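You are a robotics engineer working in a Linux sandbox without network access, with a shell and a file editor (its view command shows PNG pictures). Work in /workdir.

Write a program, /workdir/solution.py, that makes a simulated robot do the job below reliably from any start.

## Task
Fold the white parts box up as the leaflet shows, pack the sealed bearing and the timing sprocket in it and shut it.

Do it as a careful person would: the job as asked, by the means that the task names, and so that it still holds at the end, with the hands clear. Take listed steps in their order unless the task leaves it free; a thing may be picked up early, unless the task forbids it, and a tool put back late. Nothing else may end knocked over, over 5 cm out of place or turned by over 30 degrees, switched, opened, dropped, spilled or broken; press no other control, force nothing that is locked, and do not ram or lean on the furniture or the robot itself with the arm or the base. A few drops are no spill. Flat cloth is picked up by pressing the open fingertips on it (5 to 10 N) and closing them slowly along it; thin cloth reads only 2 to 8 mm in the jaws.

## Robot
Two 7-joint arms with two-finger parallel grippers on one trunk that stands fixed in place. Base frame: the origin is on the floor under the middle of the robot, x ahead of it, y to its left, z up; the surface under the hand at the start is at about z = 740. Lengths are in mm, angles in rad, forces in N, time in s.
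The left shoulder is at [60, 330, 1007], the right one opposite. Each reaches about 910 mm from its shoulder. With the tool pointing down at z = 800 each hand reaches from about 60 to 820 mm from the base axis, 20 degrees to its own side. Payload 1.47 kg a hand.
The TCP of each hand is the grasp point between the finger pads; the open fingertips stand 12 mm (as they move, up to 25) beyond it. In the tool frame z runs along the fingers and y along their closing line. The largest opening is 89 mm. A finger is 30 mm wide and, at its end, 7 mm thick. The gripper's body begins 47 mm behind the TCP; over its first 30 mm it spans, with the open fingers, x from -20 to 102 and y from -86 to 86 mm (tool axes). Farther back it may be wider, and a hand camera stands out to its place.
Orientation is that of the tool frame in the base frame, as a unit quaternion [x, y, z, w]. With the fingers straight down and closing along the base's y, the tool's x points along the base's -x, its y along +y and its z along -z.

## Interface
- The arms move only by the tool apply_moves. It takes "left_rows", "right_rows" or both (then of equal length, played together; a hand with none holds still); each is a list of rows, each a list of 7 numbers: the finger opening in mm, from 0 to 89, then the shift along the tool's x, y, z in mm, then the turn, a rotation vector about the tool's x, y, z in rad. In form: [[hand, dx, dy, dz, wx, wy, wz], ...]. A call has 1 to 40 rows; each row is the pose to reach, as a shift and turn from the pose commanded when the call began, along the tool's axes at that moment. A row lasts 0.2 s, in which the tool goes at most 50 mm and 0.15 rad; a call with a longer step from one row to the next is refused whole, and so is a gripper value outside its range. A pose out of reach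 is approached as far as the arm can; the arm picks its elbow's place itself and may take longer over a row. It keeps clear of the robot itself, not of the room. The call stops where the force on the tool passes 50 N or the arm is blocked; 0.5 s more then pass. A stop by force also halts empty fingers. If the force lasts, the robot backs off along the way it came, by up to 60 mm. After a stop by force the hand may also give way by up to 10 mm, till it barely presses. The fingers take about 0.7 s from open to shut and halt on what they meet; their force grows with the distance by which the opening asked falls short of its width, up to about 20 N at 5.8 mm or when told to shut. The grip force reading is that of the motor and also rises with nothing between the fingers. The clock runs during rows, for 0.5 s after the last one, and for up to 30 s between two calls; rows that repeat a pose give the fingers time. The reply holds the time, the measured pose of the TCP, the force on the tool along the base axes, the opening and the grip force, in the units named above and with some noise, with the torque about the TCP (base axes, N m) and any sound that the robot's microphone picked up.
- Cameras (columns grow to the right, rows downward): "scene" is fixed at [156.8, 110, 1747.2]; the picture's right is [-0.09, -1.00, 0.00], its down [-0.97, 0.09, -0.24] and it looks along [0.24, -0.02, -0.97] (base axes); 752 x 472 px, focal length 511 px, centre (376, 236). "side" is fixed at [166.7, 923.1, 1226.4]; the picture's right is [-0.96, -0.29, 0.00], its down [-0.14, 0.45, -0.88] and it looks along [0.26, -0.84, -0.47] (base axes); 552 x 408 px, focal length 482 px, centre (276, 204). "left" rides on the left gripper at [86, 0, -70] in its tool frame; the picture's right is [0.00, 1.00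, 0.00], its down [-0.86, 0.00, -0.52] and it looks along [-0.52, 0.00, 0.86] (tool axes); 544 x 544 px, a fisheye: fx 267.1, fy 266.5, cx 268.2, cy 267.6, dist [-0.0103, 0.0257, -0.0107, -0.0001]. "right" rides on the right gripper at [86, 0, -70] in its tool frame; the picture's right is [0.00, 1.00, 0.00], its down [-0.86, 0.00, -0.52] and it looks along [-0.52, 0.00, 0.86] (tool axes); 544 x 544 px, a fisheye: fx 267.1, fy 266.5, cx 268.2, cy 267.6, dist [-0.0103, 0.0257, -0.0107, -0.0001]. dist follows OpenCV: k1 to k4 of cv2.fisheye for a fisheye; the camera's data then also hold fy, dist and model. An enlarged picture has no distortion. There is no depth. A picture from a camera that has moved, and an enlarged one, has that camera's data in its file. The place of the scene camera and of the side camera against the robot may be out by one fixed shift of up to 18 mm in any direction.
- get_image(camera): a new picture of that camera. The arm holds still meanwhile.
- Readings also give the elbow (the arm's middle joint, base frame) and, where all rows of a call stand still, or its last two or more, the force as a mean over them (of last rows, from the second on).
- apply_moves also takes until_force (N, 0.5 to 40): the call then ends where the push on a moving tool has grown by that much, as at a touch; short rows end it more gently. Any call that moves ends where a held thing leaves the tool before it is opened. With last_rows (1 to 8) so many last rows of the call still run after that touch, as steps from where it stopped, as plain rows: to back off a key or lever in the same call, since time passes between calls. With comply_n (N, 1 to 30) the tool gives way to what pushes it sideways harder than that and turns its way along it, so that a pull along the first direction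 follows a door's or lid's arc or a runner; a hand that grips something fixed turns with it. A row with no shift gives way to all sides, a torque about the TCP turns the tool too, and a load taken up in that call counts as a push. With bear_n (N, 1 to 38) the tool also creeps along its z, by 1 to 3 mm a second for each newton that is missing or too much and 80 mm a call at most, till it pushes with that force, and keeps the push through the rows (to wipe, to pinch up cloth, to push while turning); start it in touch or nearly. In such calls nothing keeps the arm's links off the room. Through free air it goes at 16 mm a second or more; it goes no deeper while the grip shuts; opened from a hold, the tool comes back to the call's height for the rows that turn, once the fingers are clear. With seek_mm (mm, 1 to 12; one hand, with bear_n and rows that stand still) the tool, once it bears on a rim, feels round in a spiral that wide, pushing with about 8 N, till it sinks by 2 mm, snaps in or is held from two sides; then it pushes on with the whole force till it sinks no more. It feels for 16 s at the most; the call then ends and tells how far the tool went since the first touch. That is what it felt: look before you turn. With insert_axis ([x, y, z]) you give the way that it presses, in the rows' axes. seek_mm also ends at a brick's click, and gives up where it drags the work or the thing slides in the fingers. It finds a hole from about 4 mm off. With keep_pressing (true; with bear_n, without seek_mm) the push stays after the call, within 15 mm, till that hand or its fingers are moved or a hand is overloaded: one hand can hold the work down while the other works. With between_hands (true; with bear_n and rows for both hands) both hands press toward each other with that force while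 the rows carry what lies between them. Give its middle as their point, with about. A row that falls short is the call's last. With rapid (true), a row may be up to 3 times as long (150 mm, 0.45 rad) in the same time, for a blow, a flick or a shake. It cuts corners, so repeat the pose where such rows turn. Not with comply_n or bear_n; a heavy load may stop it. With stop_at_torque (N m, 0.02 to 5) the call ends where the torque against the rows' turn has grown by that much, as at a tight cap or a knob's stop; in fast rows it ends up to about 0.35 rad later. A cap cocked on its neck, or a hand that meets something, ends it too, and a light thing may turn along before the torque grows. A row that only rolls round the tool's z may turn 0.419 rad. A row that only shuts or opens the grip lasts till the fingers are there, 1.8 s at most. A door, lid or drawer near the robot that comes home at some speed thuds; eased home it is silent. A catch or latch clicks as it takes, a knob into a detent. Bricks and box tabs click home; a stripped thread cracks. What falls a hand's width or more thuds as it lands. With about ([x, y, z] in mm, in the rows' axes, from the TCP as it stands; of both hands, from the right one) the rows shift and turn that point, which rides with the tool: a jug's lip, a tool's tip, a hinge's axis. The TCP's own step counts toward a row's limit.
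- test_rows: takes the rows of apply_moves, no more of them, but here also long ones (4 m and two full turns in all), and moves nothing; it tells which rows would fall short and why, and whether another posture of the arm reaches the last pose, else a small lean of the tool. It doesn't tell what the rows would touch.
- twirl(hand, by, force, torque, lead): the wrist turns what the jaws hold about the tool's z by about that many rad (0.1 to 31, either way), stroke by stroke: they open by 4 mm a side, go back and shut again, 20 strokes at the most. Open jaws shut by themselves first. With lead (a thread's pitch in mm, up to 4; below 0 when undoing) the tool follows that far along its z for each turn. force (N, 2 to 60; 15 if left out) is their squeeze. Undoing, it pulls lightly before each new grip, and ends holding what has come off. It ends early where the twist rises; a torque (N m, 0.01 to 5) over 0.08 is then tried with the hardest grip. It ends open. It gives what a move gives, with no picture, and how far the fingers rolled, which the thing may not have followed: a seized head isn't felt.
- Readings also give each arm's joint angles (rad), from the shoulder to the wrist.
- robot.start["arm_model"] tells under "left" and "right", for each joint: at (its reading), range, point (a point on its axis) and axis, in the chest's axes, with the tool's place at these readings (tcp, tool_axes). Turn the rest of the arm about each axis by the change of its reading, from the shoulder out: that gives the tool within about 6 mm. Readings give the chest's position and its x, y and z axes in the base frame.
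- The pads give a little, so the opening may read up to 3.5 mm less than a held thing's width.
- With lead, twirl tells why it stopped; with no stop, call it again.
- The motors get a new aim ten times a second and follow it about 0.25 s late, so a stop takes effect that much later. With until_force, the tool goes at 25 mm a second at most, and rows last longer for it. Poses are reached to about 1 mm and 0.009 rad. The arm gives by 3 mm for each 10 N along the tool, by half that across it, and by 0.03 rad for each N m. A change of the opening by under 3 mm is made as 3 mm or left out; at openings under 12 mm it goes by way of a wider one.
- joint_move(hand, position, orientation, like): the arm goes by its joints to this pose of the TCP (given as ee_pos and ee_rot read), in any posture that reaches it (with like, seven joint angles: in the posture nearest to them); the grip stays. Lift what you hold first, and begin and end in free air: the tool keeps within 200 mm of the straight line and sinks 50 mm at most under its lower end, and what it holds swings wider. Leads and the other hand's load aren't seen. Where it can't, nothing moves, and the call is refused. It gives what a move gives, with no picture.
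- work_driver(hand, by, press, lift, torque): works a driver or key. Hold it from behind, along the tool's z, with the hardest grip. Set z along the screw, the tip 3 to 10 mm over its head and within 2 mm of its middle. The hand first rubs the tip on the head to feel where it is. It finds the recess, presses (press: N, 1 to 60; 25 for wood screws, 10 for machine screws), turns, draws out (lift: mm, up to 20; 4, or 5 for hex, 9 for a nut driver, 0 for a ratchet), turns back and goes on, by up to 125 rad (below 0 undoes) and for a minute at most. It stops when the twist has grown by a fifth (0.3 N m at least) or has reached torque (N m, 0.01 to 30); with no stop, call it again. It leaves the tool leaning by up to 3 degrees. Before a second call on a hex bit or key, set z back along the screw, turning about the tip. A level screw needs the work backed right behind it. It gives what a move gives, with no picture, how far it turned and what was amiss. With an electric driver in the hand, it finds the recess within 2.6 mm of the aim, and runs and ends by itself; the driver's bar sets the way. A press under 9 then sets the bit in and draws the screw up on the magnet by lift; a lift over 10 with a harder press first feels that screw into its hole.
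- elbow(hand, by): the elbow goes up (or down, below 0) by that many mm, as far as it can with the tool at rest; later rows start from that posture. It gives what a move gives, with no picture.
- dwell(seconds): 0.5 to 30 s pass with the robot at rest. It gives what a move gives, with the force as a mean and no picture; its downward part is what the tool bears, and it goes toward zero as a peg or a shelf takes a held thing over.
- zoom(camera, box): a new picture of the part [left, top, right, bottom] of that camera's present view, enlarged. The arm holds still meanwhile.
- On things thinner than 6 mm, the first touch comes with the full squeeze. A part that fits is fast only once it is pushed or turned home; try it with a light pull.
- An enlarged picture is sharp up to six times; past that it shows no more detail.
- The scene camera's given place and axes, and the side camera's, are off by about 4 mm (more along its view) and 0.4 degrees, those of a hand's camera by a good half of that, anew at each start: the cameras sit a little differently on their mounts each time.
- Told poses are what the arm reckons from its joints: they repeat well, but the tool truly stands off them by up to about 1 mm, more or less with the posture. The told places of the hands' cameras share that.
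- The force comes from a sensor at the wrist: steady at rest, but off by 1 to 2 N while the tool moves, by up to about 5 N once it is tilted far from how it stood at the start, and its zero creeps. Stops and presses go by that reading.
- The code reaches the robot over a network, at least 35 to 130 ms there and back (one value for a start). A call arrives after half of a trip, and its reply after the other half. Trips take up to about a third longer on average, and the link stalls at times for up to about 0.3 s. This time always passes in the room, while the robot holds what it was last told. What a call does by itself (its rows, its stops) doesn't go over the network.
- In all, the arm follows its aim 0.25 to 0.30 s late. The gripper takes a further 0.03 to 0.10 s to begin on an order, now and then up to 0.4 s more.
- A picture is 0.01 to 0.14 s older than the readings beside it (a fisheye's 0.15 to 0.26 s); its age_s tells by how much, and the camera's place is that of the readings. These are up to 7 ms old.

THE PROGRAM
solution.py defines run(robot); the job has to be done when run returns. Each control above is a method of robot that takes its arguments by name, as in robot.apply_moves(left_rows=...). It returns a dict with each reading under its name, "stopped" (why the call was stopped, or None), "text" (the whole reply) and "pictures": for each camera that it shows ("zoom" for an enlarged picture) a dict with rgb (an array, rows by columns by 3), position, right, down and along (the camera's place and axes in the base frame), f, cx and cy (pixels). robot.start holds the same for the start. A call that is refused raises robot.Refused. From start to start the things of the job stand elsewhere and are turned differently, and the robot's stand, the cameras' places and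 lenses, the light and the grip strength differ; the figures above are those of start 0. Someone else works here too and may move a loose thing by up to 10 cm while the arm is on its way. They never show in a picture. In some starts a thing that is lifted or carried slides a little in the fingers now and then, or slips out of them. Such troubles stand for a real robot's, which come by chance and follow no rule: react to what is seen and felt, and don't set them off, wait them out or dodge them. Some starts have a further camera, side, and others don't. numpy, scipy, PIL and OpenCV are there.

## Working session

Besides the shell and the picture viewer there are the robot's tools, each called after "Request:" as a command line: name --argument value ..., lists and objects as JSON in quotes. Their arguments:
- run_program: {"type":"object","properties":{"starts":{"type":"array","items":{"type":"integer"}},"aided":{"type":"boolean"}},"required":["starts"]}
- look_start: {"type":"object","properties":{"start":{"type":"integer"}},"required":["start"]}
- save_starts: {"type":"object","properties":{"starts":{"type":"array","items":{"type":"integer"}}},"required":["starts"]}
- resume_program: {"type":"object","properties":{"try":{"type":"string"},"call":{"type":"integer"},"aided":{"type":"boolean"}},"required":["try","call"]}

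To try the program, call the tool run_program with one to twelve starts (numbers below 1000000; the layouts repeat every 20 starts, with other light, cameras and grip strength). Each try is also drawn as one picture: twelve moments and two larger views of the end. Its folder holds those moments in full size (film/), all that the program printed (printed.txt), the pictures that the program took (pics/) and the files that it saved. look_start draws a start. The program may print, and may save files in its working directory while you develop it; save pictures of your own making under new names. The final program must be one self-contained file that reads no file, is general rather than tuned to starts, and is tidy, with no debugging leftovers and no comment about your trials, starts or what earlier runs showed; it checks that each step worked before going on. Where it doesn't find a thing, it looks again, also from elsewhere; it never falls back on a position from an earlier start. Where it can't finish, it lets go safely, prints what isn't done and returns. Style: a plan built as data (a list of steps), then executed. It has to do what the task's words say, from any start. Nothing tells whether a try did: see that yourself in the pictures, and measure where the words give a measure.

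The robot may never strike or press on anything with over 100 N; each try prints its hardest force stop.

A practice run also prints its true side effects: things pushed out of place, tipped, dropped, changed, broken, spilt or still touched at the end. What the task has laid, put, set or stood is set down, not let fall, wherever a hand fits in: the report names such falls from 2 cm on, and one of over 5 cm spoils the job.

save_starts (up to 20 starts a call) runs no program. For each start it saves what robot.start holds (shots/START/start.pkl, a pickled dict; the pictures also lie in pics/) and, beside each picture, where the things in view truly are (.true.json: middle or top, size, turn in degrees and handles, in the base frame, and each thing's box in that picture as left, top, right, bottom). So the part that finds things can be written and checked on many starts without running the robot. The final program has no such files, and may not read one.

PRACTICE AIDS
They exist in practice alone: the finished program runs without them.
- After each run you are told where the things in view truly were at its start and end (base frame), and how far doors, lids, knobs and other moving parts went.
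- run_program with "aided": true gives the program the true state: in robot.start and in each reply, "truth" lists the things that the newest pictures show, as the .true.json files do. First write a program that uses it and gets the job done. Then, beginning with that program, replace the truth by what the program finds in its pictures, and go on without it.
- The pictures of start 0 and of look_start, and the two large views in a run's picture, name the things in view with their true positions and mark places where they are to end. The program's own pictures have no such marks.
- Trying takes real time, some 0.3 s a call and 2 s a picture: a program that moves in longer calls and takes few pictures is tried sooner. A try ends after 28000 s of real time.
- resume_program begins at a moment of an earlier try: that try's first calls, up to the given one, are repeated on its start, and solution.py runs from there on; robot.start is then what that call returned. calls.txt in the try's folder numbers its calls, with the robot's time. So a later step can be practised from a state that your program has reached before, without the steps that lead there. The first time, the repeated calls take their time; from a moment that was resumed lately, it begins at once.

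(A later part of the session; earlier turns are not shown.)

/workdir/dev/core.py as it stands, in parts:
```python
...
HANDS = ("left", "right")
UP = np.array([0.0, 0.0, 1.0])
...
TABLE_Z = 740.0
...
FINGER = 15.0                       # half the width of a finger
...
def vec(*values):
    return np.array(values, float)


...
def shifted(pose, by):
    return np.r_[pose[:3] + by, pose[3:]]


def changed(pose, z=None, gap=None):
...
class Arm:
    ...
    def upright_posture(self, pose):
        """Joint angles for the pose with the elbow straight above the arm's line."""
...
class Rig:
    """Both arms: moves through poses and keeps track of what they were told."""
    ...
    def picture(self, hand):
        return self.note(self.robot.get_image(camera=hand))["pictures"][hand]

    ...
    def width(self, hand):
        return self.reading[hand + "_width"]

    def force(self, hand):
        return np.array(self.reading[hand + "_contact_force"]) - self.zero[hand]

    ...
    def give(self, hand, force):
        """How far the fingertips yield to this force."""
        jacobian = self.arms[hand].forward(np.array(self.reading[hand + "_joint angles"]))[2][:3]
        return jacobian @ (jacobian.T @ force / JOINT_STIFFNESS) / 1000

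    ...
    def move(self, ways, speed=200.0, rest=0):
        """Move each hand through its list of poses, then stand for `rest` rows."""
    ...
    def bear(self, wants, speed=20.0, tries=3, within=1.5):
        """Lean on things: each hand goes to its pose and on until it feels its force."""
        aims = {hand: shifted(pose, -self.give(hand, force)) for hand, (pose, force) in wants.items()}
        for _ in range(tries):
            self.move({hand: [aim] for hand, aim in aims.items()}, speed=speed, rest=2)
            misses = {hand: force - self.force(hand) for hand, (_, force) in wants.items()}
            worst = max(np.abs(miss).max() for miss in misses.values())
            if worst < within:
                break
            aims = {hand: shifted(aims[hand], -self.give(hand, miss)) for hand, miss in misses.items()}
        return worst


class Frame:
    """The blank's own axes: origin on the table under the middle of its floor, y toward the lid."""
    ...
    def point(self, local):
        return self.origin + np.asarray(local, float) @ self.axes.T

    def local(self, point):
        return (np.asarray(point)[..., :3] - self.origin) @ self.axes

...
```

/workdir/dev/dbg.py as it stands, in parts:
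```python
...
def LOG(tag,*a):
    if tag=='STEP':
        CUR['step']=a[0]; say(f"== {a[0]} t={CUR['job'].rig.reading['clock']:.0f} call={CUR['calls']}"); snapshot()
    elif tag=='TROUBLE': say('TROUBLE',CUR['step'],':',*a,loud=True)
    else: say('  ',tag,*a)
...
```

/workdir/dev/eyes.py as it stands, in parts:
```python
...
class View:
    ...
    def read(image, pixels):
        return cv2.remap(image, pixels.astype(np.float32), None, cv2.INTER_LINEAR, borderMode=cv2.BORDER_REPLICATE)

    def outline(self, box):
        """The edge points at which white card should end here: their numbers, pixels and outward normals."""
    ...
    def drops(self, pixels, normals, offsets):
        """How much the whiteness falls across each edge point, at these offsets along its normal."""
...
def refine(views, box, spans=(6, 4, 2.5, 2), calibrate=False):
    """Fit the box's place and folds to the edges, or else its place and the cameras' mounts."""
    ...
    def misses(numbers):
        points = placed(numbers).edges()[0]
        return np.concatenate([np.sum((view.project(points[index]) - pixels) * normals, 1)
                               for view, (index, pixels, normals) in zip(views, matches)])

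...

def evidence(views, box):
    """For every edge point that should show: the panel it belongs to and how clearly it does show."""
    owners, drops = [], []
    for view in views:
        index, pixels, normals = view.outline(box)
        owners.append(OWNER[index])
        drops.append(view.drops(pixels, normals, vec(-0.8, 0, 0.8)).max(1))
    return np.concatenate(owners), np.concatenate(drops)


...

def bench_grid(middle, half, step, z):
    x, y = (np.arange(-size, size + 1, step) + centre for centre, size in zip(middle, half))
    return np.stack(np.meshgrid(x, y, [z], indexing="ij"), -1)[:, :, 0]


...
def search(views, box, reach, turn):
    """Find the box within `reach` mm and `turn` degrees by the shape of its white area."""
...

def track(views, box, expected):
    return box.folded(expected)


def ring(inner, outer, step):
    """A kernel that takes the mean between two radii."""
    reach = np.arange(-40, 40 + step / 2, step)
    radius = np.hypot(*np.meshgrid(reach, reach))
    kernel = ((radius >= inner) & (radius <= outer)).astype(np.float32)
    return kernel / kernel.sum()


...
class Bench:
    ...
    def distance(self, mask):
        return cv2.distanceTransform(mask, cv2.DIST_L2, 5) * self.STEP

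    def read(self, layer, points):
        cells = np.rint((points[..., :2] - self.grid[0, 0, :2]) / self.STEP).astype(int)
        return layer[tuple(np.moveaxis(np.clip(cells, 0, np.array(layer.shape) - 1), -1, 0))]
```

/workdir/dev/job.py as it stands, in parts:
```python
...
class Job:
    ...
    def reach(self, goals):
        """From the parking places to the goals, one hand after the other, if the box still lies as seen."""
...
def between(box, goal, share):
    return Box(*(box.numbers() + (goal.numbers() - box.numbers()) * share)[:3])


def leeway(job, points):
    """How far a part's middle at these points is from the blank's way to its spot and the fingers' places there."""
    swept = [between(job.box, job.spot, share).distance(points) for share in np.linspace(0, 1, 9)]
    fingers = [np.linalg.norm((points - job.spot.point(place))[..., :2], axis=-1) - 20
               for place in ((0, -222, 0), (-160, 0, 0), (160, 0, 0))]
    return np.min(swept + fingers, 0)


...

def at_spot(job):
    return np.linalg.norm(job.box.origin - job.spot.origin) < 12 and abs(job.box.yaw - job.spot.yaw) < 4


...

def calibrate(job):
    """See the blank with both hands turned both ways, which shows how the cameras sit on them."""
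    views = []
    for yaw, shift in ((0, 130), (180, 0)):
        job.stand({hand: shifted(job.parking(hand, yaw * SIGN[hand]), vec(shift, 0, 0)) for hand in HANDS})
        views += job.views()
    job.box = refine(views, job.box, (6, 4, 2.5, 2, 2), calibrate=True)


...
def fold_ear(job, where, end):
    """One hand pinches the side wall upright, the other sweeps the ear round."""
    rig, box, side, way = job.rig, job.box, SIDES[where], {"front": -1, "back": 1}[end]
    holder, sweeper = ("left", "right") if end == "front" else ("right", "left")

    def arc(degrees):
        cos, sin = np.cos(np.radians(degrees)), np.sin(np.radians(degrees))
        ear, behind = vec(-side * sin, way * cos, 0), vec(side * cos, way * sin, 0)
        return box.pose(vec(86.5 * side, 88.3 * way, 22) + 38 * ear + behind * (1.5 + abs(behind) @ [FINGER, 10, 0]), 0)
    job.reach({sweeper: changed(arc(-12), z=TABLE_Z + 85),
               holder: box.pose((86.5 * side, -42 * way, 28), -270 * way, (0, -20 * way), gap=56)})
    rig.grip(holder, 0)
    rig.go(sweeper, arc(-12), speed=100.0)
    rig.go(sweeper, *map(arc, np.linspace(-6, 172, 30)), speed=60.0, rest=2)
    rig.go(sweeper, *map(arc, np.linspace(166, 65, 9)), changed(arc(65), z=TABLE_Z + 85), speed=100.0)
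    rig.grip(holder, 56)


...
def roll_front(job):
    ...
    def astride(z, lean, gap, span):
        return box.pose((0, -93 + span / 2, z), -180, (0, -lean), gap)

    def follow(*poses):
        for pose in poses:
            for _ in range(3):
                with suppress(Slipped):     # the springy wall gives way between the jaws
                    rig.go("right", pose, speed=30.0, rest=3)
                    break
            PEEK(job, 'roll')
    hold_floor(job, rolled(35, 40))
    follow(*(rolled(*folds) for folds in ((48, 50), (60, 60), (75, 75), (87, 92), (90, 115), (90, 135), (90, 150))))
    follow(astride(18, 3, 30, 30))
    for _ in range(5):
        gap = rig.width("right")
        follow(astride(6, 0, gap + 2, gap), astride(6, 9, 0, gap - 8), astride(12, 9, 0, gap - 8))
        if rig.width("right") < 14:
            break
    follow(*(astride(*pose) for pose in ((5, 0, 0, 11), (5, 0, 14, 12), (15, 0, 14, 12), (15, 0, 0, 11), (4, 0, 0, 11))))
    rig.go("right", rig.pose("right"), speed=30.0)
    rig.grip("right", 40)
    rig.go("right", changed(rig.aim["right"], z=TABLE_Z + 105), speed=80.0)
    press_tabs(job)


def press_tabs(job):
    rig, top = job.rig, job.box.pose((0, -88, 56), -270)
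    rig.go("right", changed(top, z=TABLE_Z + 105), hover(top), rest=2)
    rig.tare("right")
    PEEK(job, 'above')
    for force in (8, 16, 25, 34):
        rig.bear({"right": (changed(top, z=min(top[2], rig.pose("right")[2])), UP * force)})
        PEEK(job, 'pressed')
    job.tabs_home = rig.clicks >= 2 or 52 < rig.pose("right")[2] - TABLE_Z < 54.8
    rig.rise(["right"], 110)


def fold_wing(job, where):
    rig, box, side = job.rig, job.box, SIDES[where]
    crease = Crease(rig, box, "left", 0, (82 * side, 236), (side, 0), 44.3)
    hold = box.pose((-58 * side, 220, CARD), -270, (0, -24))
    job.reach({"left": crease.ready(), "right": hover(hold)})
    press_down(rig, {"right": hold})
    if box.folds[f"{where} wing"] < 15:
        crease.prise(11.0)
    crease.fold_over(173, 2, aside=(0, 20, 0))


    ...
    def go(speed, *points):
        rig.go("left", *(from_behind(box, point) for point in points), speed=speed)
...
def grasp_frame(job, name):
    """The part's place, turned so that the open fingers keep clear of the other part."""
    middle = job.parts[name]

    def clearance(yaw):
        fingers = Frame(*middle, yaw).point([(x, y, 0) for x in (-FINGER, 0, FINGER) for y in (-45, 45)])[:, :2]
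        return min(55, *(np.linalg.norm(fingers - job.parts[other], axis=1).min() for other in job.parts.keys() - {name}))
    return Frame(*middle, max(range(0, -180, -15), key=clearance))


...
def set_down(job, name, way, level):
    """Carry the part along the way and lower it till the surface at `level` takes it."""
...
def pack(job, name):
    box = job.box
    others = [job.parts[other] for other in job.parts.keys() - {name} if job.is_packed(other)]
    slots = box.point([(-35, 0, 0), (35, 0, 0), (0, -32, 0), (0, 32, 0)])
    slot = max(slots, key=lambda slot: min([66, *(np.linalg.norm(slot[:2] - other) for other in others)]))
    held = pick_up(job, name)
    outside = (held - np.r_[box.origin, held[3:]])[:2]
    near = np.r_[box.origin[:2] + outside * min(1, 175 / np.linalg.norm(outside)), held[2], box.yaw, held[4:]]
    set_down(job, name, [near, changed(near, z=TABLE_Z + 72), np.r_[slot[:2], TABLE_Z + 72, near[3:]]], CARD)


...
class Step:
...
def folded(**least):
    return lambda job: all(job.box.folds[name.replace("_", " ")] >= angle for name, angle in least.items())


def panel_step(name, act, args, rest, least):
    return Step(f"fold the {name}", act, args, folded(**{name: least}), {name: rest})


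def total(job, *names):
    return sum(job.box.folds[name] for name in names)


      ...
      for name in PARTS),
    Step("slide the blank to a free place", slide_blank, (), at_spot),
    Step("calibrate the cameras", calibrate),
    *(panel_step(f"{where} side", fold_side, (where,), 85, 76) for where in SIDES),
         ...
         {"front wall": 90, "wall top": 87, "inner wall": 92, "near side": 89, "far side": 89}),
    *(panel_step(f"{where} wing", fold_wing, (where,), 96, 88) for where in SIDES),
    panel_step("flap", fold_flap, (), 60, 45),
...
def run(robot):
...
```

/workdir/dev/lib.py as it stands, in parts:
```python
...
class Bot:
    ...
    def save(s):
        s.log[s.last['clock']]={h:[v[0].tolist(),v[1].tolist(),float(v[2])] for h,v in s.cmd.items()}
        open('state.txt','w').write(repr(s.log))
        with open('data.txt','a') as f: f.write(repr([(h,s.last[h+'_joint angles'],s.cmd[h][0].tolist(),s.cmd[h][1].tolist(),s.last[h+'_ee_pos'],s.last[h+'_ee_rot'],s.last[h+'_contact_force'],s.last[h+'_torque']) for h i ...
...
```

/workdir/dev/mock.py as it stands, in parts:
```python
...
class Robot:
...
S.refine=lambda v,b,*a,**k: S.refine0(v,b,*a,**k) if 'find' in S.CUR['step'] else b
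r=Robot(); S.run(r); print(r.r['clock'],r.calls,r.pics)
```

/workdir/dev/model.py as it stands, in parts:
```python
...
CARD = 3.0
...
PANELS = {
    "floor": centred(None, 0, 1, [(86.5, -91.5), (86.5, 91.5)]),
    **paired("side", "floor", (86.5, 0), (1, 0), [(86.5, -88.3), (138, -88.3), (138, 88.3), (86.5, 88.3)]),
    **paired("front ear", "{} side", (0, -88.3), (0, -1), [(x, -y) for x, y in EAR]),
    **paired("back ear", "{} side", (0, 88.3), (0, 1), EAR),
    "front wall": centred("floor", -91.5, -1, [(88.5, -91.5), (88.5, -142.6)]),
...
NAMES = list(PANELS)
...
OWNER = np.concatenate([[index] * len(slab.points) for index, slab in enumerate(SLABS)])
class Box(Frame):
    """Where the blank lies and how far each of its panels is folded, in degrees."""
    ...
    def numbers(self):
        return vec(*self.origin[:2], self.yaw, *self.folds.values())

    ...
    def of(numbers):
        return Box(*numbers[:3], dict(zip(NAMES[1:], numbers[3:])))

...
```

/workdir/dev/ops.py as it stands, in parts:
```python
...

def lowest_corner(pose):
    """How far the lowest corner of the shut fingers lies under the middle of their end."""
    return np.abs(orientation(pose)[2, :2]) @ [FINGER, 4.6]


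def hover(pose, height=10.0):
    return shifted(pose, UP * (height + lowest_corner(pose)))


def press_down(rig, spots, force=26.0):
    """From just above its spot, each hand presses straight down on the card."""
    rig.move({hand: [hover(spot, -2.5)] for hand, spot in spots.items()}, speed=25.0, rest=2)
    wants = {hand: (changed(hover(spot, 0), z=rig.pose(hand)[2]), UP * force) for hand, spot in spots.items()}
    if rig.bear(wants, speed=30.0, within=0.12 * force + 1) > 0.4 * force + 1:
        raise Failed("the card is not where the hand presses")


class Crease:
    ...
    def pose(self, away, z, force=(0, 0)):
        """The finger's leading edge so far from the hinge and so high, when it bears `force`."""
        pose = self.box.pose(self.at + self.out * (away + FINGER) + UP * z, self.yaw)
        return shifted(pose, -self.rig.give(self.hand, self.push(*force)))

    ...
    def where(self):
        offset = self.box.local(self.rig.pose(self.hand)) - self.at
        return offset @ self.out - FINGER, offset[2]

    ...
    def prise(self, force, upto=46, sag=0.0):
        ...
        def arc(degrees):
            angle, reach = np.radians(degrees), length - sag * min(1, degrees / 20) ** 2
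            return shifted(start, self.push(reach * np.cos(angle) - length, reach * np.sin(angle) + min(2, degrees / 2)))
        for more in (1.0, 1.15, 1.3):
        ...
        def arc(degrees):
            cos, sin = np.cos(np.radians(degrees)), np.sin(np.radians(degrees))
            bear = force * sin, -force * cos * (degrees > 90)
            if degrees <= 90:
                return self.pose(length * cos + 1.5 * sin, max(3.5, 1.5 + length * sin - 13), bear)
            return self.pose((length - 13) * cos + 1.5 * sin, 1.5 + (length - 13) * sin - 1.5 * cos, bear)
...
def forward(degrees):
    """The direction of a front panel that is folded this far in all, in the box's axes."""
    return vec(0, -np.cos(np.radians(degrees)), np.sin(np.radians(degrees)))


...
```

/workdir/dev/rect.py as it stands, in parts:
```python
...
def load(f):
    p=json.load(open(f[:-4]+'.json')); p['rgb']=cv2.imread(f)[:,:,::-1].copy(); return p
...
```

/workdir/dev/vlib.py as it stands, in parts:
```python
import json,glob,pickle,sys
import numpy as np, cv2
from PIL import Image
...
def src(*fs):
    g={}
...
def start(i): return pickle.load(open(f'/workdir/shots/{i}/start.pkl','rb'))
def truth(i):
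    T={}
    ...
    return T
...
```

```bash
cd /workdir/dev; python3 - <<'E'
s=open('ops.py').read()
s=s.replace('''            angle, reach = np.radians(degrees), length - sag * min(1, degrees / 20) ** 2
''','''            angle, reach = np.radians(degrees), length - sag * min(1, degrees / 20) ** 2 - 4 * (degrees / upto) ** 2
''')
s=s.replace('''    wants = {hand: (changed(hover(spot, 0)''','''    force = min(force, *(MOST_GIVE / np.linalg.norm(rig.give(hand, UP)) for hand in spots))
    wants = {hand: (changed(hover(spot, 0)''')
s=s.replace('''def lowest_corner(pose):''','''MOST_GIVE = 32.0    # an arm that is kept much farther than this from its aim counts as blocked


def lowest_corner(pose):''')
open('ops.py','w').write(s)
s=open('core.py').read()
s=s.replace("            if worst < within:\n","            LOG('bear', *misses.values())\n            if worst < within:\n")
open('core.py','w').write(s)
s=open('job.py').read()
a=s.index('def at_spot'); b=s.index('def calibrate')
s=s[:a]+'''def lies_near(job, spot, within, turn):
    return np.linalg.norm(job.box.origin - spot.origin) < within and abs(job.box.yaw - spot.yaw) < turn


def slide_box(job, goal):
    """Press on the card with both hands and draw the box along the bench."""
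    rig, box = job.rig, job.box
    front = -117 if abs(box.folds["front wall"]) < 8 else -10
    holds = {"right": ((0, front, CARD), -180, (0, -10)), "left": ((0, 225, CARD), 180, (0, 10))}

    def spots(box):
        return {hand: box.pose(*hold) for hand, hold in holds.items()}
    job.reach({hand: hover(spot) for hand, spot in spots(box).items()})
    press_down(rig, spots(box), 8.0)
    stages = [spots(between(box, goal, share)) for share in np.linspace(0, 1, 21)]
    rig.move({hand: [rig.aim[hand] + stage[hand] - stages[0][hand] for stage in stages] for hand in HANDS},
             speed=50.0, rest=2)
    lag = {hand: (stages[-1][hand] - rig.pose(hand))[:3] * (1, 1, 0) for hand in HANDS}
    rig.move({hand: [shifted(rig.aim[hand], lag[hand])] for hand in HANDS}, speed=30.0, rest=2)
    job.box = goal.folded(box.folds)


'''+s[b:]
s=s.replace('''def leeway(job, points):
    """How far a part's middle at these points is from the blank's way to its spot and the fingers' places there."""
    swept = [between(job.box, job.spot, share).distance(points) for share in np.linspace(0, 1, 9)]
''','''def leeway(job, points):
    """How far a part's middle at these points is from the blank's way to its spot and the fingers' places there."""
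    swept = [between(job.box, job.spot, share).distance(points) for share in np.linspace(0, 1, 9)]
''')
s=s.replace('''    job.reach({sweeper: changed(arc(-12), z=TABLE_Z + 85),''','''    first = min(-10, box.folds[f"{where} {end} ear"]) - 16
    job.reach({sweeper: changed(arc(first), z=TABLE_Z + 85),''')
s=s.replace('''    rig.go(sweeper, arc(-12), speed=100.0)
    rig.go(sweeper, *map(arc, np.linspace(-6, 172, 30)), speed=60.0, rest=2)''','''    rig.go(sweeper, arc(first), speed=70.0)
    rig.go(sweeper, *map(arc, np.linspace(first + 6, 172, 32)), speed=60.0, rest=2)''')
s=s.replace('''        follow(astride(6, 0, gap + 2, gap), astride(6, 9, 0, gap - 8), astride(12, 9, 0, gap - 8))
        if rig.width("right") < 14:
            break
''','''        follow(astride(6, 0, gap + 2, gap), astride(6, 9, 0, gap - 8))
        if rig.width("right") < 18:
            break
        follow(astride(12, 9, 0, gap - 8))
''')
s=s.replace('''    job.tabs_home = rig.clicks >= 2 or 52 < rig.pose("right")[2] - TABLE_Z < 54.8
''','''    job.tabs_home = rig.clicks >= 2 or (rig.force("right")[2] > 18 and 52 < rig.pose("right")[2] - TABLE_Z < 57)
''')
s=s.replace("hold = box.pose((-58 * side, 220, CARD)","hold = box.pose((-48 * side, 220, CARD)")
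s=s.replace('''    """The part's place, turned so that the open fingers keep clear of the other part."""
    middle = job.parts[name]

    def clearance(yaw):
        fingers = Frame(*middle, yaw).point([(x, y, 0) for x in (-FINGER, 0, FINGER) for y in (-45, 45)])[:, :2]
        return min(55, *(np.linalg.norm(fingers - job.parts[other], axis=1).min() for other in job.parts.keys() - {name}))
''','''    """The part's place, turned so that the open fingers keep clear of the other part and of the box."""
    middle = job.parts[name]

    def clearance(yaw):
        fingers = Frame(*middle, yaw).point([(x, y, 0) for x in (-FINGER, 0, FINGER) for y in (-45, 45)])
        others = [np.linalg.norm(fingers[:, :2] - job.parts[other], axis=1).min() - 25 for other in job.parts.keys() - {name}]
        return min(30, *others, np.abs(job.box.local(fingers)[:, :2]).max(1).min() - 108)
''')
s=s.replace('''    near = np.r_[box.origin[:2] + outside * min(1, 175 / np.linalg.norm(outside)), held[2], box.yaw, held[4:]]
    set_down(job, name, [near, changed(near, z=TABLE_Z + 72), np.r_[slot[:2], TABLE_Z + 72, near[3:]]], CARD)''','''    near = np.r_[box.origin[:2] + outside * min(1, 185 / np.linalg.norm(outside)), held[2:]]
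    above = box.pose(slot + UP * 72, -180 * (held[3] < -90), gap=held[6])
    set_down(job, name, [near, changed(near, z=above[2]), above], CARD)''')
s=s.replace('''    slots = box.point([(-35, 0, 0), (35, 0, 0), (0, -32, 0), (0, 32, 0)])
    slot = max(slots, key=lambda slot: min([66, *(np.linalg.norm(slot[:2] - other) for other in others)]))
''','''    slot = max((vec(x, 0, 0) for x in (-35, 35, -46, 46)),
               key=lambda slot: min([66, *(np.linalg.norm(box.point(slot)[:2] - other) for other in others)]))
''')
s=s.replace('''    Step("slide the blank to a free place", slide_blank, (), at_spot),
''','''    slide_step("slide the blank to a free place", 0.0),
''')
s=s.replace('''    *(panel_step(f"{where} wing"''','''    slide_step("slide the lid within easy reach", -100.0),
    *(panel_step(f"{where} wing"''')
s=s.replace('''def total(job''','''def slide_step(what, y):
    def goal(job):
        return Box(job.spot.origin[0], y, 0)
    return Step(what, lambda job: slide_box(job, goal(job)), (), lambda job: lies_near(job, goal(job), 12, 4))


def total(job''')
open('job.py','w').write(s)
s=open('mock.py').read()
s=s.replace("r=Robot(); S.run(r)",'''X0=float(sys.argv[2]) if len(sys.argv)>2 else None
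if X0: S.free_spot=lambda b:S.Box(X0,0,0)
lim=np.array(pickle.load(open(f'/workdir/shots/{n}/start.pkl','rb'))['arm_model']['left']['range']); W={}
_mv=S.Rig.move
def mv(s,ways,**k):
    for h,way in ways.items():
        for p in list(way)[::4]+[list(way)[-1]]:
            q=s.arms[h].upright_posture(p); m=np.minimum(q-lim[:,0],lim[:,1]-q); e=np.linalg.norm(s.arms[h].forward(q)[0]-p[:3])
            if e>1: m[3]=-9
            key=S.CUR['step'],h
            if key not in W or m.min()<W[key][0]: W[key]=m.min(),m.argmin()+1,p,q
    _mv(s,ways,**k)
if X0: S.Rig.move=mv
r=Robot(); S.run(r)
for k,v in W.items():
    if v[0]<.3: print(k,'%.2f j%d'%v[:2],*v[2:])
pass''')
open('mock.py','w').write(s)
E
./mk USE_TRUTH=True; (timeout 500 python3 mock.py 8 350 | tail -25) & (sleep 1; timeout 500 python3 mock.py 8 510 > /tmp/m2.txt); wait; echo; tail -25 /tmp/m2.txt
```

```text
The box is folded, packed and shut.
('find the blank and the parts', 'left') 0.26 j7 [ 420.  200. 1020.    0.    0.    0.    0.] [ 0.3 -0.3  0.   2.2  0.   1.3 -2.8]
('find the blank and the parts', 'right') 0.26 j7 [ 420. -200. 1020.    0.    0.    0.    0.] [ 0.3 -0.3  0.   2.2  0.   1.3 -2.8]
('slide the blank to a free place', 'left') 0.22 j4 [353.8 288.7 753.8 210.1  -5.    8.6   0. ] [ 0.1 -0.2  0.   2.9  0.5  0.3  0.2]
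('calibrate the cameras', 'left') -0.06 j7 [474. 320. 986.   0.   0.   0.   0.] [ 0.  -0.2  0.   2.1  0.   1.2 -3.1]
('fold the near front ear', 'right') 0.22 j4 [ 232.6 -117.5  762.     0.     0.     0.     0. ] [ 0.9 -0.3  0.   2.9  0.   0.5 -2.3]
('fold the near back ear', 'left') -0.05 j7 [344. 320. 986.   0.   0.   0.   0.] [ 0.  -0.7  0.   2.5  0.   1.3 -3.1]
('fold the far back ear', 'left') -0.05 j7 [344. 320. 986.   0.   0.   0.   0.] [ 0.  -0.7  0.   2.5  0.   1.3 -3.1]
('fold the near wing', 'left') -0.05 j7 [344. 320. 986.  -0.   0.   0.   0.] [ 0.  -0.7  0.   2.5  0.   1.3 -3.1]
('fold the far wing', 'left') -0.05 j7 [344. 320. 986.  -0.   0.   0.   0.] [ 0.  -0.7  0.   2.5  0.   1.3 -3.1]
('fold the flap', 'left') 0.28 j4 [350.  281.5 741.3 270.    0.    0.    0. ] [ 0.2 -0.1  0.   2.9  0.   0.4  1.7]
('pack the bearing', 'right') 0.12 j7 [ 572. -224.  850.    0.    0.    0.    0.] [ 0.2  0.3  0.   2.   0.   0.9 -2.9]
('pack the sprocket', 'right') 0.19 j7 [ 722.  -141.2  850.     0.     0.     0.     0. ] [ 0.3  0.9  0.   1.   0.   1.3 -2.9]
802.5000000000014 447 47

The box is folded, packed and shut.
('find the blank and the parts', 'left') 0.26 j7 [ 420.  200. 1020.    0.    0.    0.    0.] [ 0.3 -0.3  0.   2.2  0.   1.3 -2.8]
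('find the blank and the parts', 'right') 0.26 j7 [ 420. -200. 1020.    0.    0.    0.    0.] [ 0.3 -0.3  0.   2.2  0.   1.3 -2.8]
('move the sprocket out of the way', 'right') 0.09 j7 [ 668. -224.  860.    0.   -0.   -0.   64.] [ 0.2  0.6  0.   1.5  0.   1.1 -3. ]
('slide the blank to a free place', 'left') 0.22 j4 [353.8 288.7 753.8 210.1  -5.    8.6   0. ] [ 0.1 -0.2  0.   2.9  0.5  0.3  0.2]
('calibrate the cameras', 'left') -0.07 j7 [554. 320. 986.   0.   0.   0.   0.] [ 0.   0.1  0.   1.9  0.   1.2 -3.1]
('calibrate the cameras', 'right') 0.30 j7 [ 554. -130.  986.    0.    0.    0.    0.] [ 0.4  0.2  0.   1.7  0.   1.3 -2.8]
('fold the far front ear', 'right') 0.27 j7 [ 610.6 -127.6  762.     0.     0.     0.     0. ] [ 0.4  0.6  0.   1.7  0.   0.8 -2.8]
('fold the near back ear', 'left') -0.06 j7 [424. 320. 986.   0.   0.   0.   0.] [ 0.  -0.4  0.   2.3  0.   1.2 -3.1]
('fold the far back ear', 'left') -0.06 j7 [424. 320. 986.  -0.   0.   0.   0.] [ 0.  -0.4  0.   2.3  0.   1.2 -3.1]
('fold the near wing', 'left') -0.06 j7 [424. 320. 986.  -0.   0.   0.   0.] [ 0.  -0.4  0.   2.3  0.   1.2 -3.1]
('fold the far wing', 'left') -0.06 j7 [424. 320. 986.  -0.   0.   0.   0.] [ 0.  -0.4  0.   2.3  0.   1.2 -3.1]
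('pack the sprocket', 'right') 0.08 j7 [ 708. -224.  850.    0.    0.    0.    0.] [ 0.2  0.7  0.   1.3  0.   1.2 -3. ]
832.8000000000015 471 50
```

```bash
cd /workdir/dev; cat >> vlib.py <<'E'
def looks(run):
    out=[]
    with open(f'/workdir/runs/{run}/looks.pkl','rb') as f:
        while True:
            try: out.append(pickle.load(f))
            except EOFError: break
    return out
def views(g,r):
    vs=[]
    for p,m,t in zip(r['pics'],r['mounts'],r['tints']):
        c=g['Camera'](); c.mount[:]=m; c.tint=t
        vs.append(g['View'](dict(p,rgb=cv2.imdecode(p['rgb'],1)),c))
    return vs
def draw(v,box=None,k=1.0,crop=(0,0,544,400)):
    im=np.ascontiguousarray(np.asarray(v.picture['rgb'])); im=cv2.resize(im,None,fx=k,fy=k,interpolation=cv2.INTER_CUBIC)
    if box is not None:
        i,px,n=v.outline(box); d=v.drops(px,n,np.array([-.8,0,.8])).max(1)
        for p,x in zip(px,d): cv2.circle(im,tuple(int(round((c+.5)*k-.5)) for c in p),1,(0,220,0) if x>.18 else (255,0,0),-1)
    a,b,c,d=(int(x*k) for x in crop); return im[b:d,a:c]
E
cat > /tmp/v1.py <<'E'
import sys; sys.path.insert(0,'/workdir/dev')
from vlib import *
g=src('core.py','model.py','eyes.py')
L=[r for r in looks('053_start3') if r['kind']=='look']
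print([r['step'] for r in L])
sel=[r for r in L if any(k in r['step'] for k in ('raise the front','roll','far wing','raise the back','pack the spr','shut'))]
rows=[np.hstack([draw(v,g['Box'].of(r['true']),1.0,(0,0,544,320)) for v in views(g,r)]) for r in sel]
Image.fromarray(np.vstack(rows[:3])).save('/tmp/a.png'); Image.fromarray(np.vstack(rows[3:])).save('/tmp/b.png')
E
python3 /tmp/v1.py
```

```text
['move the sprocket out of the way', 'slide the blank to a free place', 'slide the blank to a free place', 'fold the near side', 'fold the far side', 'fold the near front ear', 'fold the far front ear', 'fold the near back ear', 'fold the far back ear', 'raise the front wall', 'roll the inner wall down till its tabs click', 'fold the near wing', 'fold the far wing', 'fold the flap', 'raise the back wall and the lid', 'pack the bearing', 'pack the sprocket', 'shut the lid']
```

View /tmp/a.png

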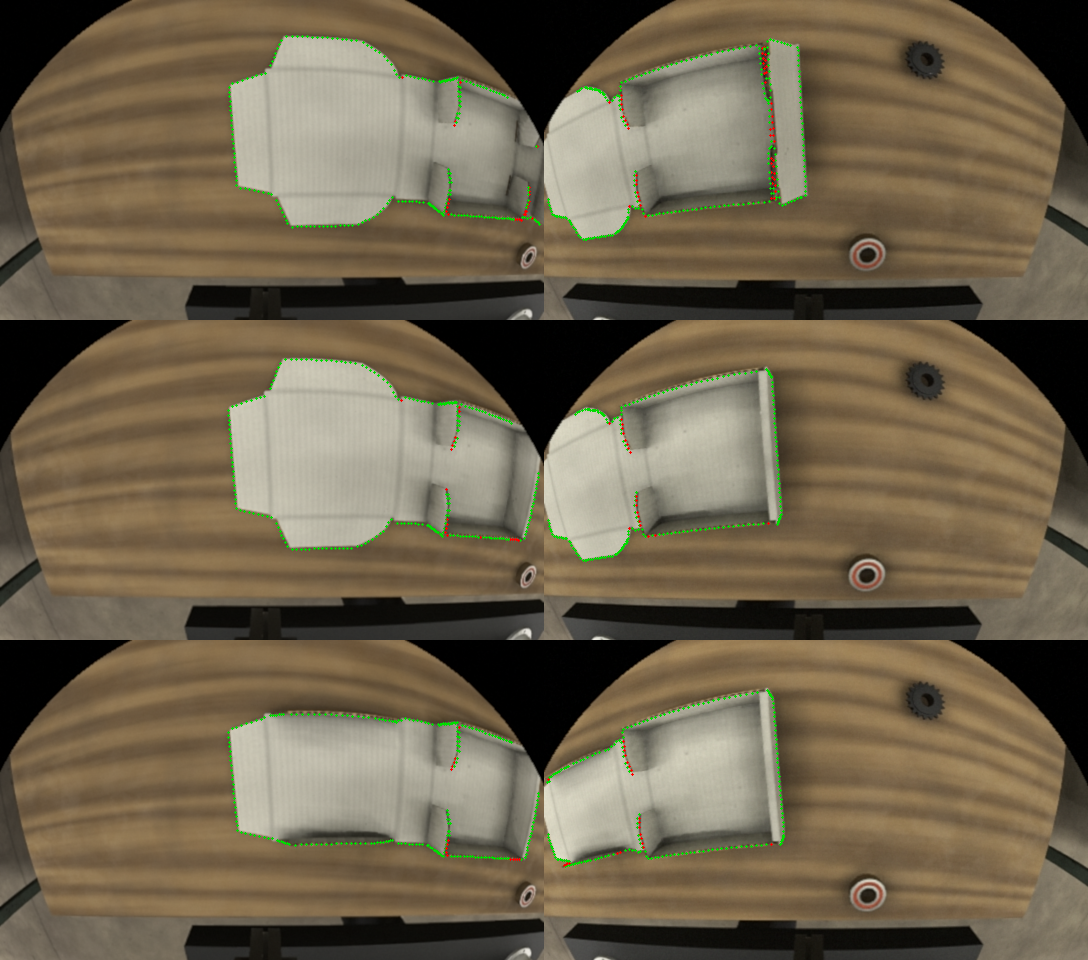

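View /tmp/b.png

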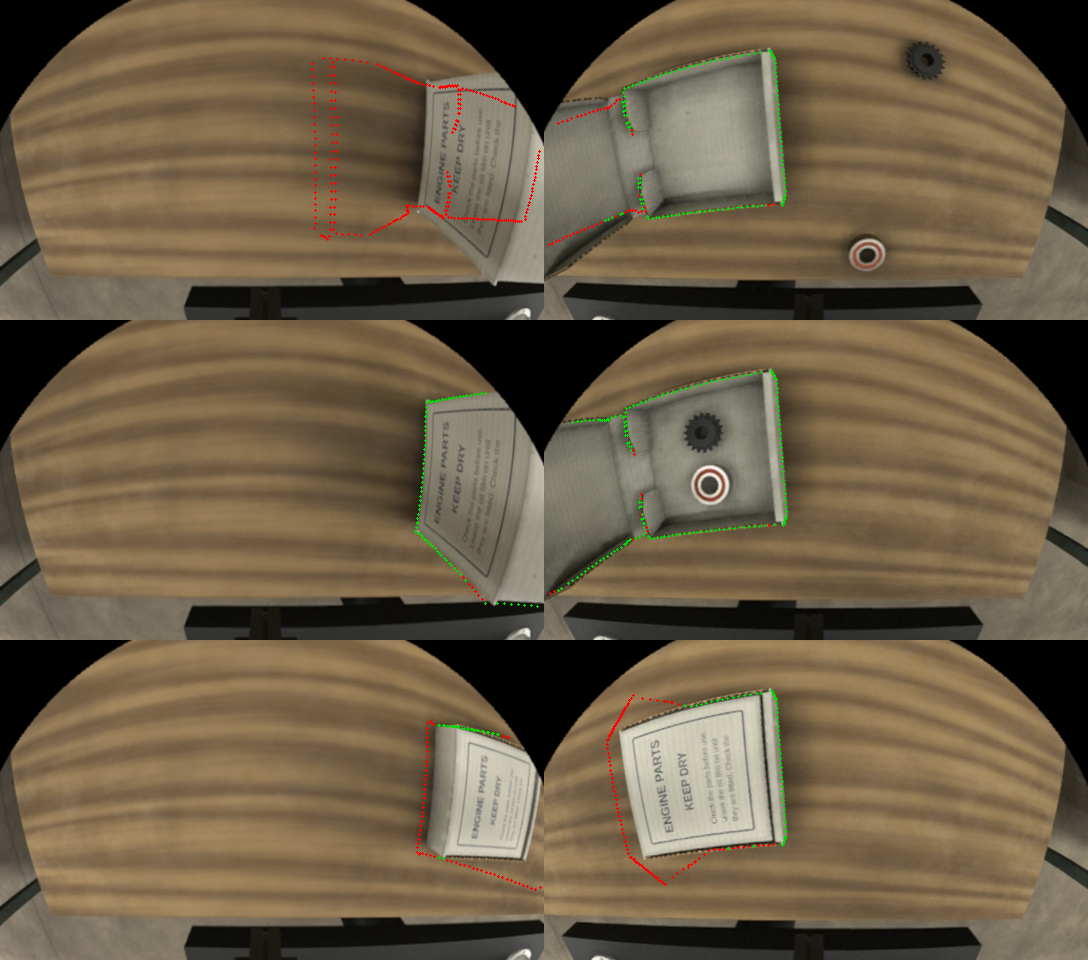

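```bash
cd /workdir/dev; python3 - <<'E'
s=open('eyes.py').read()
a=s.index('def evidence'); b=s.index('def bench_grid')
s=s[:a]+'''def evidence(views, box, span=0.8):
    """For every edge point that should show: its panel, and how many pixels off it does show (inf if not)."""
    owners, misses, offsets = [], [], np.arange(-span, span + 0.1, 0.8)
    for view in views:
        index, pixels, normals = view.outline(box)
        owners.append(OWNER[index])
        misses.append(np.where(view.drops(pixels, normals, offsets) > 0.18, abs(offsets), np.inf).min(1))
    return np.concatenate(owners), np.concatenate(misses)


def agreement(views, box):
    """The share of the box's outline that the pictures bear out."""
    misses = evidence(views, box)[1]
    return np.isfinite(misses).sum() / max(len(misses), 100)


def merit(views, box, span=0.8):
    return np.sum(np.maximum(1 - evidence(views, box, span)[1] / (span + 1.6), -0.3))


def doubtful(views, box):
    """The panels whose edges do not show where they should."""
    owners, misses = evidence(views, box)
    return [name for index, name in enumerate(NAMES) if np.sum(np.where(np.isinf(misses), 1, -0.7)[owners == index]) > 4]


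'''+s[b:]
a=s.index('def track'); b=s.index('def ring')
s=s[:a]+'''def sweep(views, box, name):
    """Try all angles of one fold, with the next panel in line carried along or keeping its direction."""
    ends = [{name: angle} for angle in np.arange(-20, 125, 2 if name == "lid" else 4)]
    for child, (parent, _, out, _) in PANELS.items():
        if parent == name and out @ PANELS[name][2] > 0:
            ends += [end | {child: box.folds[child] + box.folds[name] - end[name]} for end in ends]
    return max([box, *map(box.folded, ends)], key=lambda box: merit(views, box, 3.2))


def track(views, box, expected):
    """The box as the pictures show it, or None; `expected` holds the folds that may have changed."""
    def best(boxes):
        return max((refine(views, box, (10, 6, 4, 2.5, 2, 2)) for box in boxes), key=lambda box: merit(views, box))

    def swept(box):
        for name in [name for name in NAMES if name in expected] * 2:
            box = sweep(views, box, name)
        return box
    guesses = [box.folded(expected), box] if expected else [box]
    found = best(guesses)
    if agreement(views, found) < 0.6:
        found = best([found, *(search(views, guess, 140, 30) for guess in guesses)])
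    if expected and doubtful(views, found):
        found = best([found, *(swept(found.folded(guess.folds)) for guess in guesses)])
    return found if agreement(views, found) > 0.55 else None


'''+s[b:]
open('eyes.py','w').write(s)
E
cat > tt.py <<'E'
import sys,time; sys.path.insert(0,'/workdir/dev')
from vlib import *
cv2.setNumThreads(1)
g=src('core.py','model.py','eyes.py'); Box=g['Box']; N=g['NAMES'][1:]
SH=dict(zip(['near side','far side','near front ear','far front ear','near back ear','far back ear','front wall','wall top','inner wall','back wall','lid','near wing','far wing','flap'],'S- S+ Ef- Ef+ Eb- Eb+ F T I B L W- W+ P'.split()))
EXP={'near side':{'near side':85,'near front ear':-11,'near back ear':-11},'far side':{'far side':85,'far front ear':-10,'far back ear':-10},'raise the front':{'front wall':51,'wall top':50,'inner wall':14},'raise the back':{'back wall':45,'lid':39}}
for run in sys.argv[1:]:
    box=None
    for r in looks(run):
        if r['kind']!='look' or r['true'] is None: continue
        prev=Box.of(r['box']); box=prev if box is None or 'slide' in r['step'] else box
        exp=next((v for k,v in EXP.items() if k in r['step']),r['expected'])
        vs=views(g,r); t0=time.time(); b=g['track'](vs,box,exp); t=Box.of(r['true']); dt=time.time()-t0
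        if b is None: print(run,r['step'][:22],'LOST'); box=t; continue
        e=b.numbers()-t.numbers()
        print(run[4:],r['step'][:22].ljust(22),f'{dt:.1f}s ag{g["agreement"](vs,b):.2f}',e[:3].round(1),*[f"{SH[k]}{b.folds[k]:.0f}/{t.folds[k]:.0f}{'' if k in r['fresh'] else '?'}" for k,x in zip(N,e[3:]) if abs(x)>2.5],[SH.get(k,k) for k in g['doubtful'](vs,b)] or '')
        box=b
E
(OMP_NUM_THREADS=1 python3 tt.py 053_start3 > /tmp/t1.txt &  OMP_NUM_THREADS=1 python3 tt.py 053_start4 > /tmp/t2.txt; wait); cat /tmp/t1.txt /tmp/t2.txt
```

```text
start3 move the sprocket out  0.3s ag0.96 [ 1.2 -0.5  0.4] T4/-0 B-3/-0 L4/0 W+3/0 
start3 slide the blank to a f 0.3s ag0.97 [ 1.2 -0.7  0.3] T4/0 L3/0 
start3 slide the blank to a f 0.3s ag0.97 [ 1.2 -0.8  0.1] T3/0 L3/0 
start3 fold the near side     0.5s ag0.98 [ 1.8 -1.2  0.3] T4/0 
start3 fold the far side      0.5s ag0.97 [ 1.7 -1.   0.2] Eb+-10/0? 
start3 fold the near front ea 0.5s ag0.97 [ 1.6 -1.3  0.1] Eb+-10/0? 
start3 fold the far front ear 0.5s ag0.96 [ 1.8 -1.2  0.4] Eb+-10/0? I-3/-0 
start3 fold the near back ear 0.5s ag0.96 [ 1.2 -1.1  0.1] Eb+-11/0? W+3/0 
start3 fold the far back ear  0.5s ag0.94 [ 1.3 -1.   0.3] Eb+87/0? 
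start3 raise the front wall   0.5s ag0.91 [ 1.3 -1.2 -0. ] Eb+87/90? 
start3 roll the inner wall do 0.5s ag0.94 [ 2.1 -1.4  0. ] Eb+87/90? 
start3 fold the near wing     0.5s ag0.93 [ 1.5 -1.5  0.1] Eb+87/90? 
start3 fold the far wing      0.5s ag0.95 [ 1.7 -1.1  0.1] 
start3 fold the flap          0.5s ag0.93 [ 1.8 -1.5  0.3] Eb+87/90? T91/88 
start3 raise the back wall an 0.5s ag0.98 [ 2.2 -1.5  0.4] T91/88 B43/0? L41/39 
start3 pack the bearing       0.2s ag0.99 [ 2.2 -1.7  0.4] T91/88 L42/39 
start3 pack the sprocket      0.3s ag0.99 [ 2.1 -1.6  0.3] T91/88 L41/39 
start3 shut the lid           0.5s ag1.00 [ 1.7 -0.9  0.3] S-92/90 S+95/90 T92/88 B86/45? W-95/98 
start4 move the bearing out o 0.3s ag0.98 [0.5 0.6 0.1] F-6/-0 T8/-0 I5/0 B-3/-0 L4/0 
start4 slide the blank to a f 0.3s ag0.99 [ 0.4  0.1 -0.1] Ef+-4/0 F-10/-0 T11/0 I9/-0 L3/0 
start4 slide the blank to a f 0.3s ag0.99 [ 0.4 -0.2 -0.3] Ef+-4/0 F-9/-0 T11/0 I8/-0 L3/0 
start4 fold the near side     0.5s ag0.98 [ 0.5 -0.5 -0.1] Ef+-3/0 F-6/0 T8/0 I4/-0 
start4 fold the far side      0.5s ag0.98 [ 0.9 -0.2  0. ] Eb+-9/0? T4/0 
start4 fold the near front ea 0.5s ag0.97 [ 0.5 -0.1  0. ] Eb+-9/0? T4/0 
start4 fold the far front ear 0.5s ag0.97 [0.8 0.2 0.1] Eb+-9/0? T3/0 
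start4 fold the near back ear 0.5s ag0.97 [0.7 0.5 0.1] Eb+-9/0? B3/-0? L-3/0 
start4 fold the near back ear 0.5s ag0.97 [ 0.9  0.7 -0. ] Eb+-9/0? 
start4 fold the far back ear  0.5s ag0.97 [0.7 0.7 0.1] Eb+90/0? I-3/-0 
start4 raise the front wall   0.5s ag0.90 [ 0.9 -0.1 -0. ] W+-3/0 
start4 roll the inner wall do 0.5s ag0.99 [ 1.   0.4 -0. ] 
start4 fold the near wing     0.5s ag0.98 [0.6 0.8 0. ] 
start4 fold the far wing      0.5s ag0.98 [ 0.9  1.3 -0.2] 
start4 fold the flap          0.5s ag0.98 [1.2 1.  0.1] T86/88 
start4 raise the back wall an 0.5s ag0.96 [-0.2  1.2 -0.1] T86/88 B46/-0? 
start4 pack the bearing       0.3s ag0.95 [-0.2  0.8 -0.1] T86/88 
start4 pack the sprocket      0.3s ag0.96 [-0.3  1.5 -0.1] T86/88 
start4 shut the lid           0.5s ag1.00 [0.8 1.3 0.2] S-92/89 S+92/89 T85/88 B86/45? 
```

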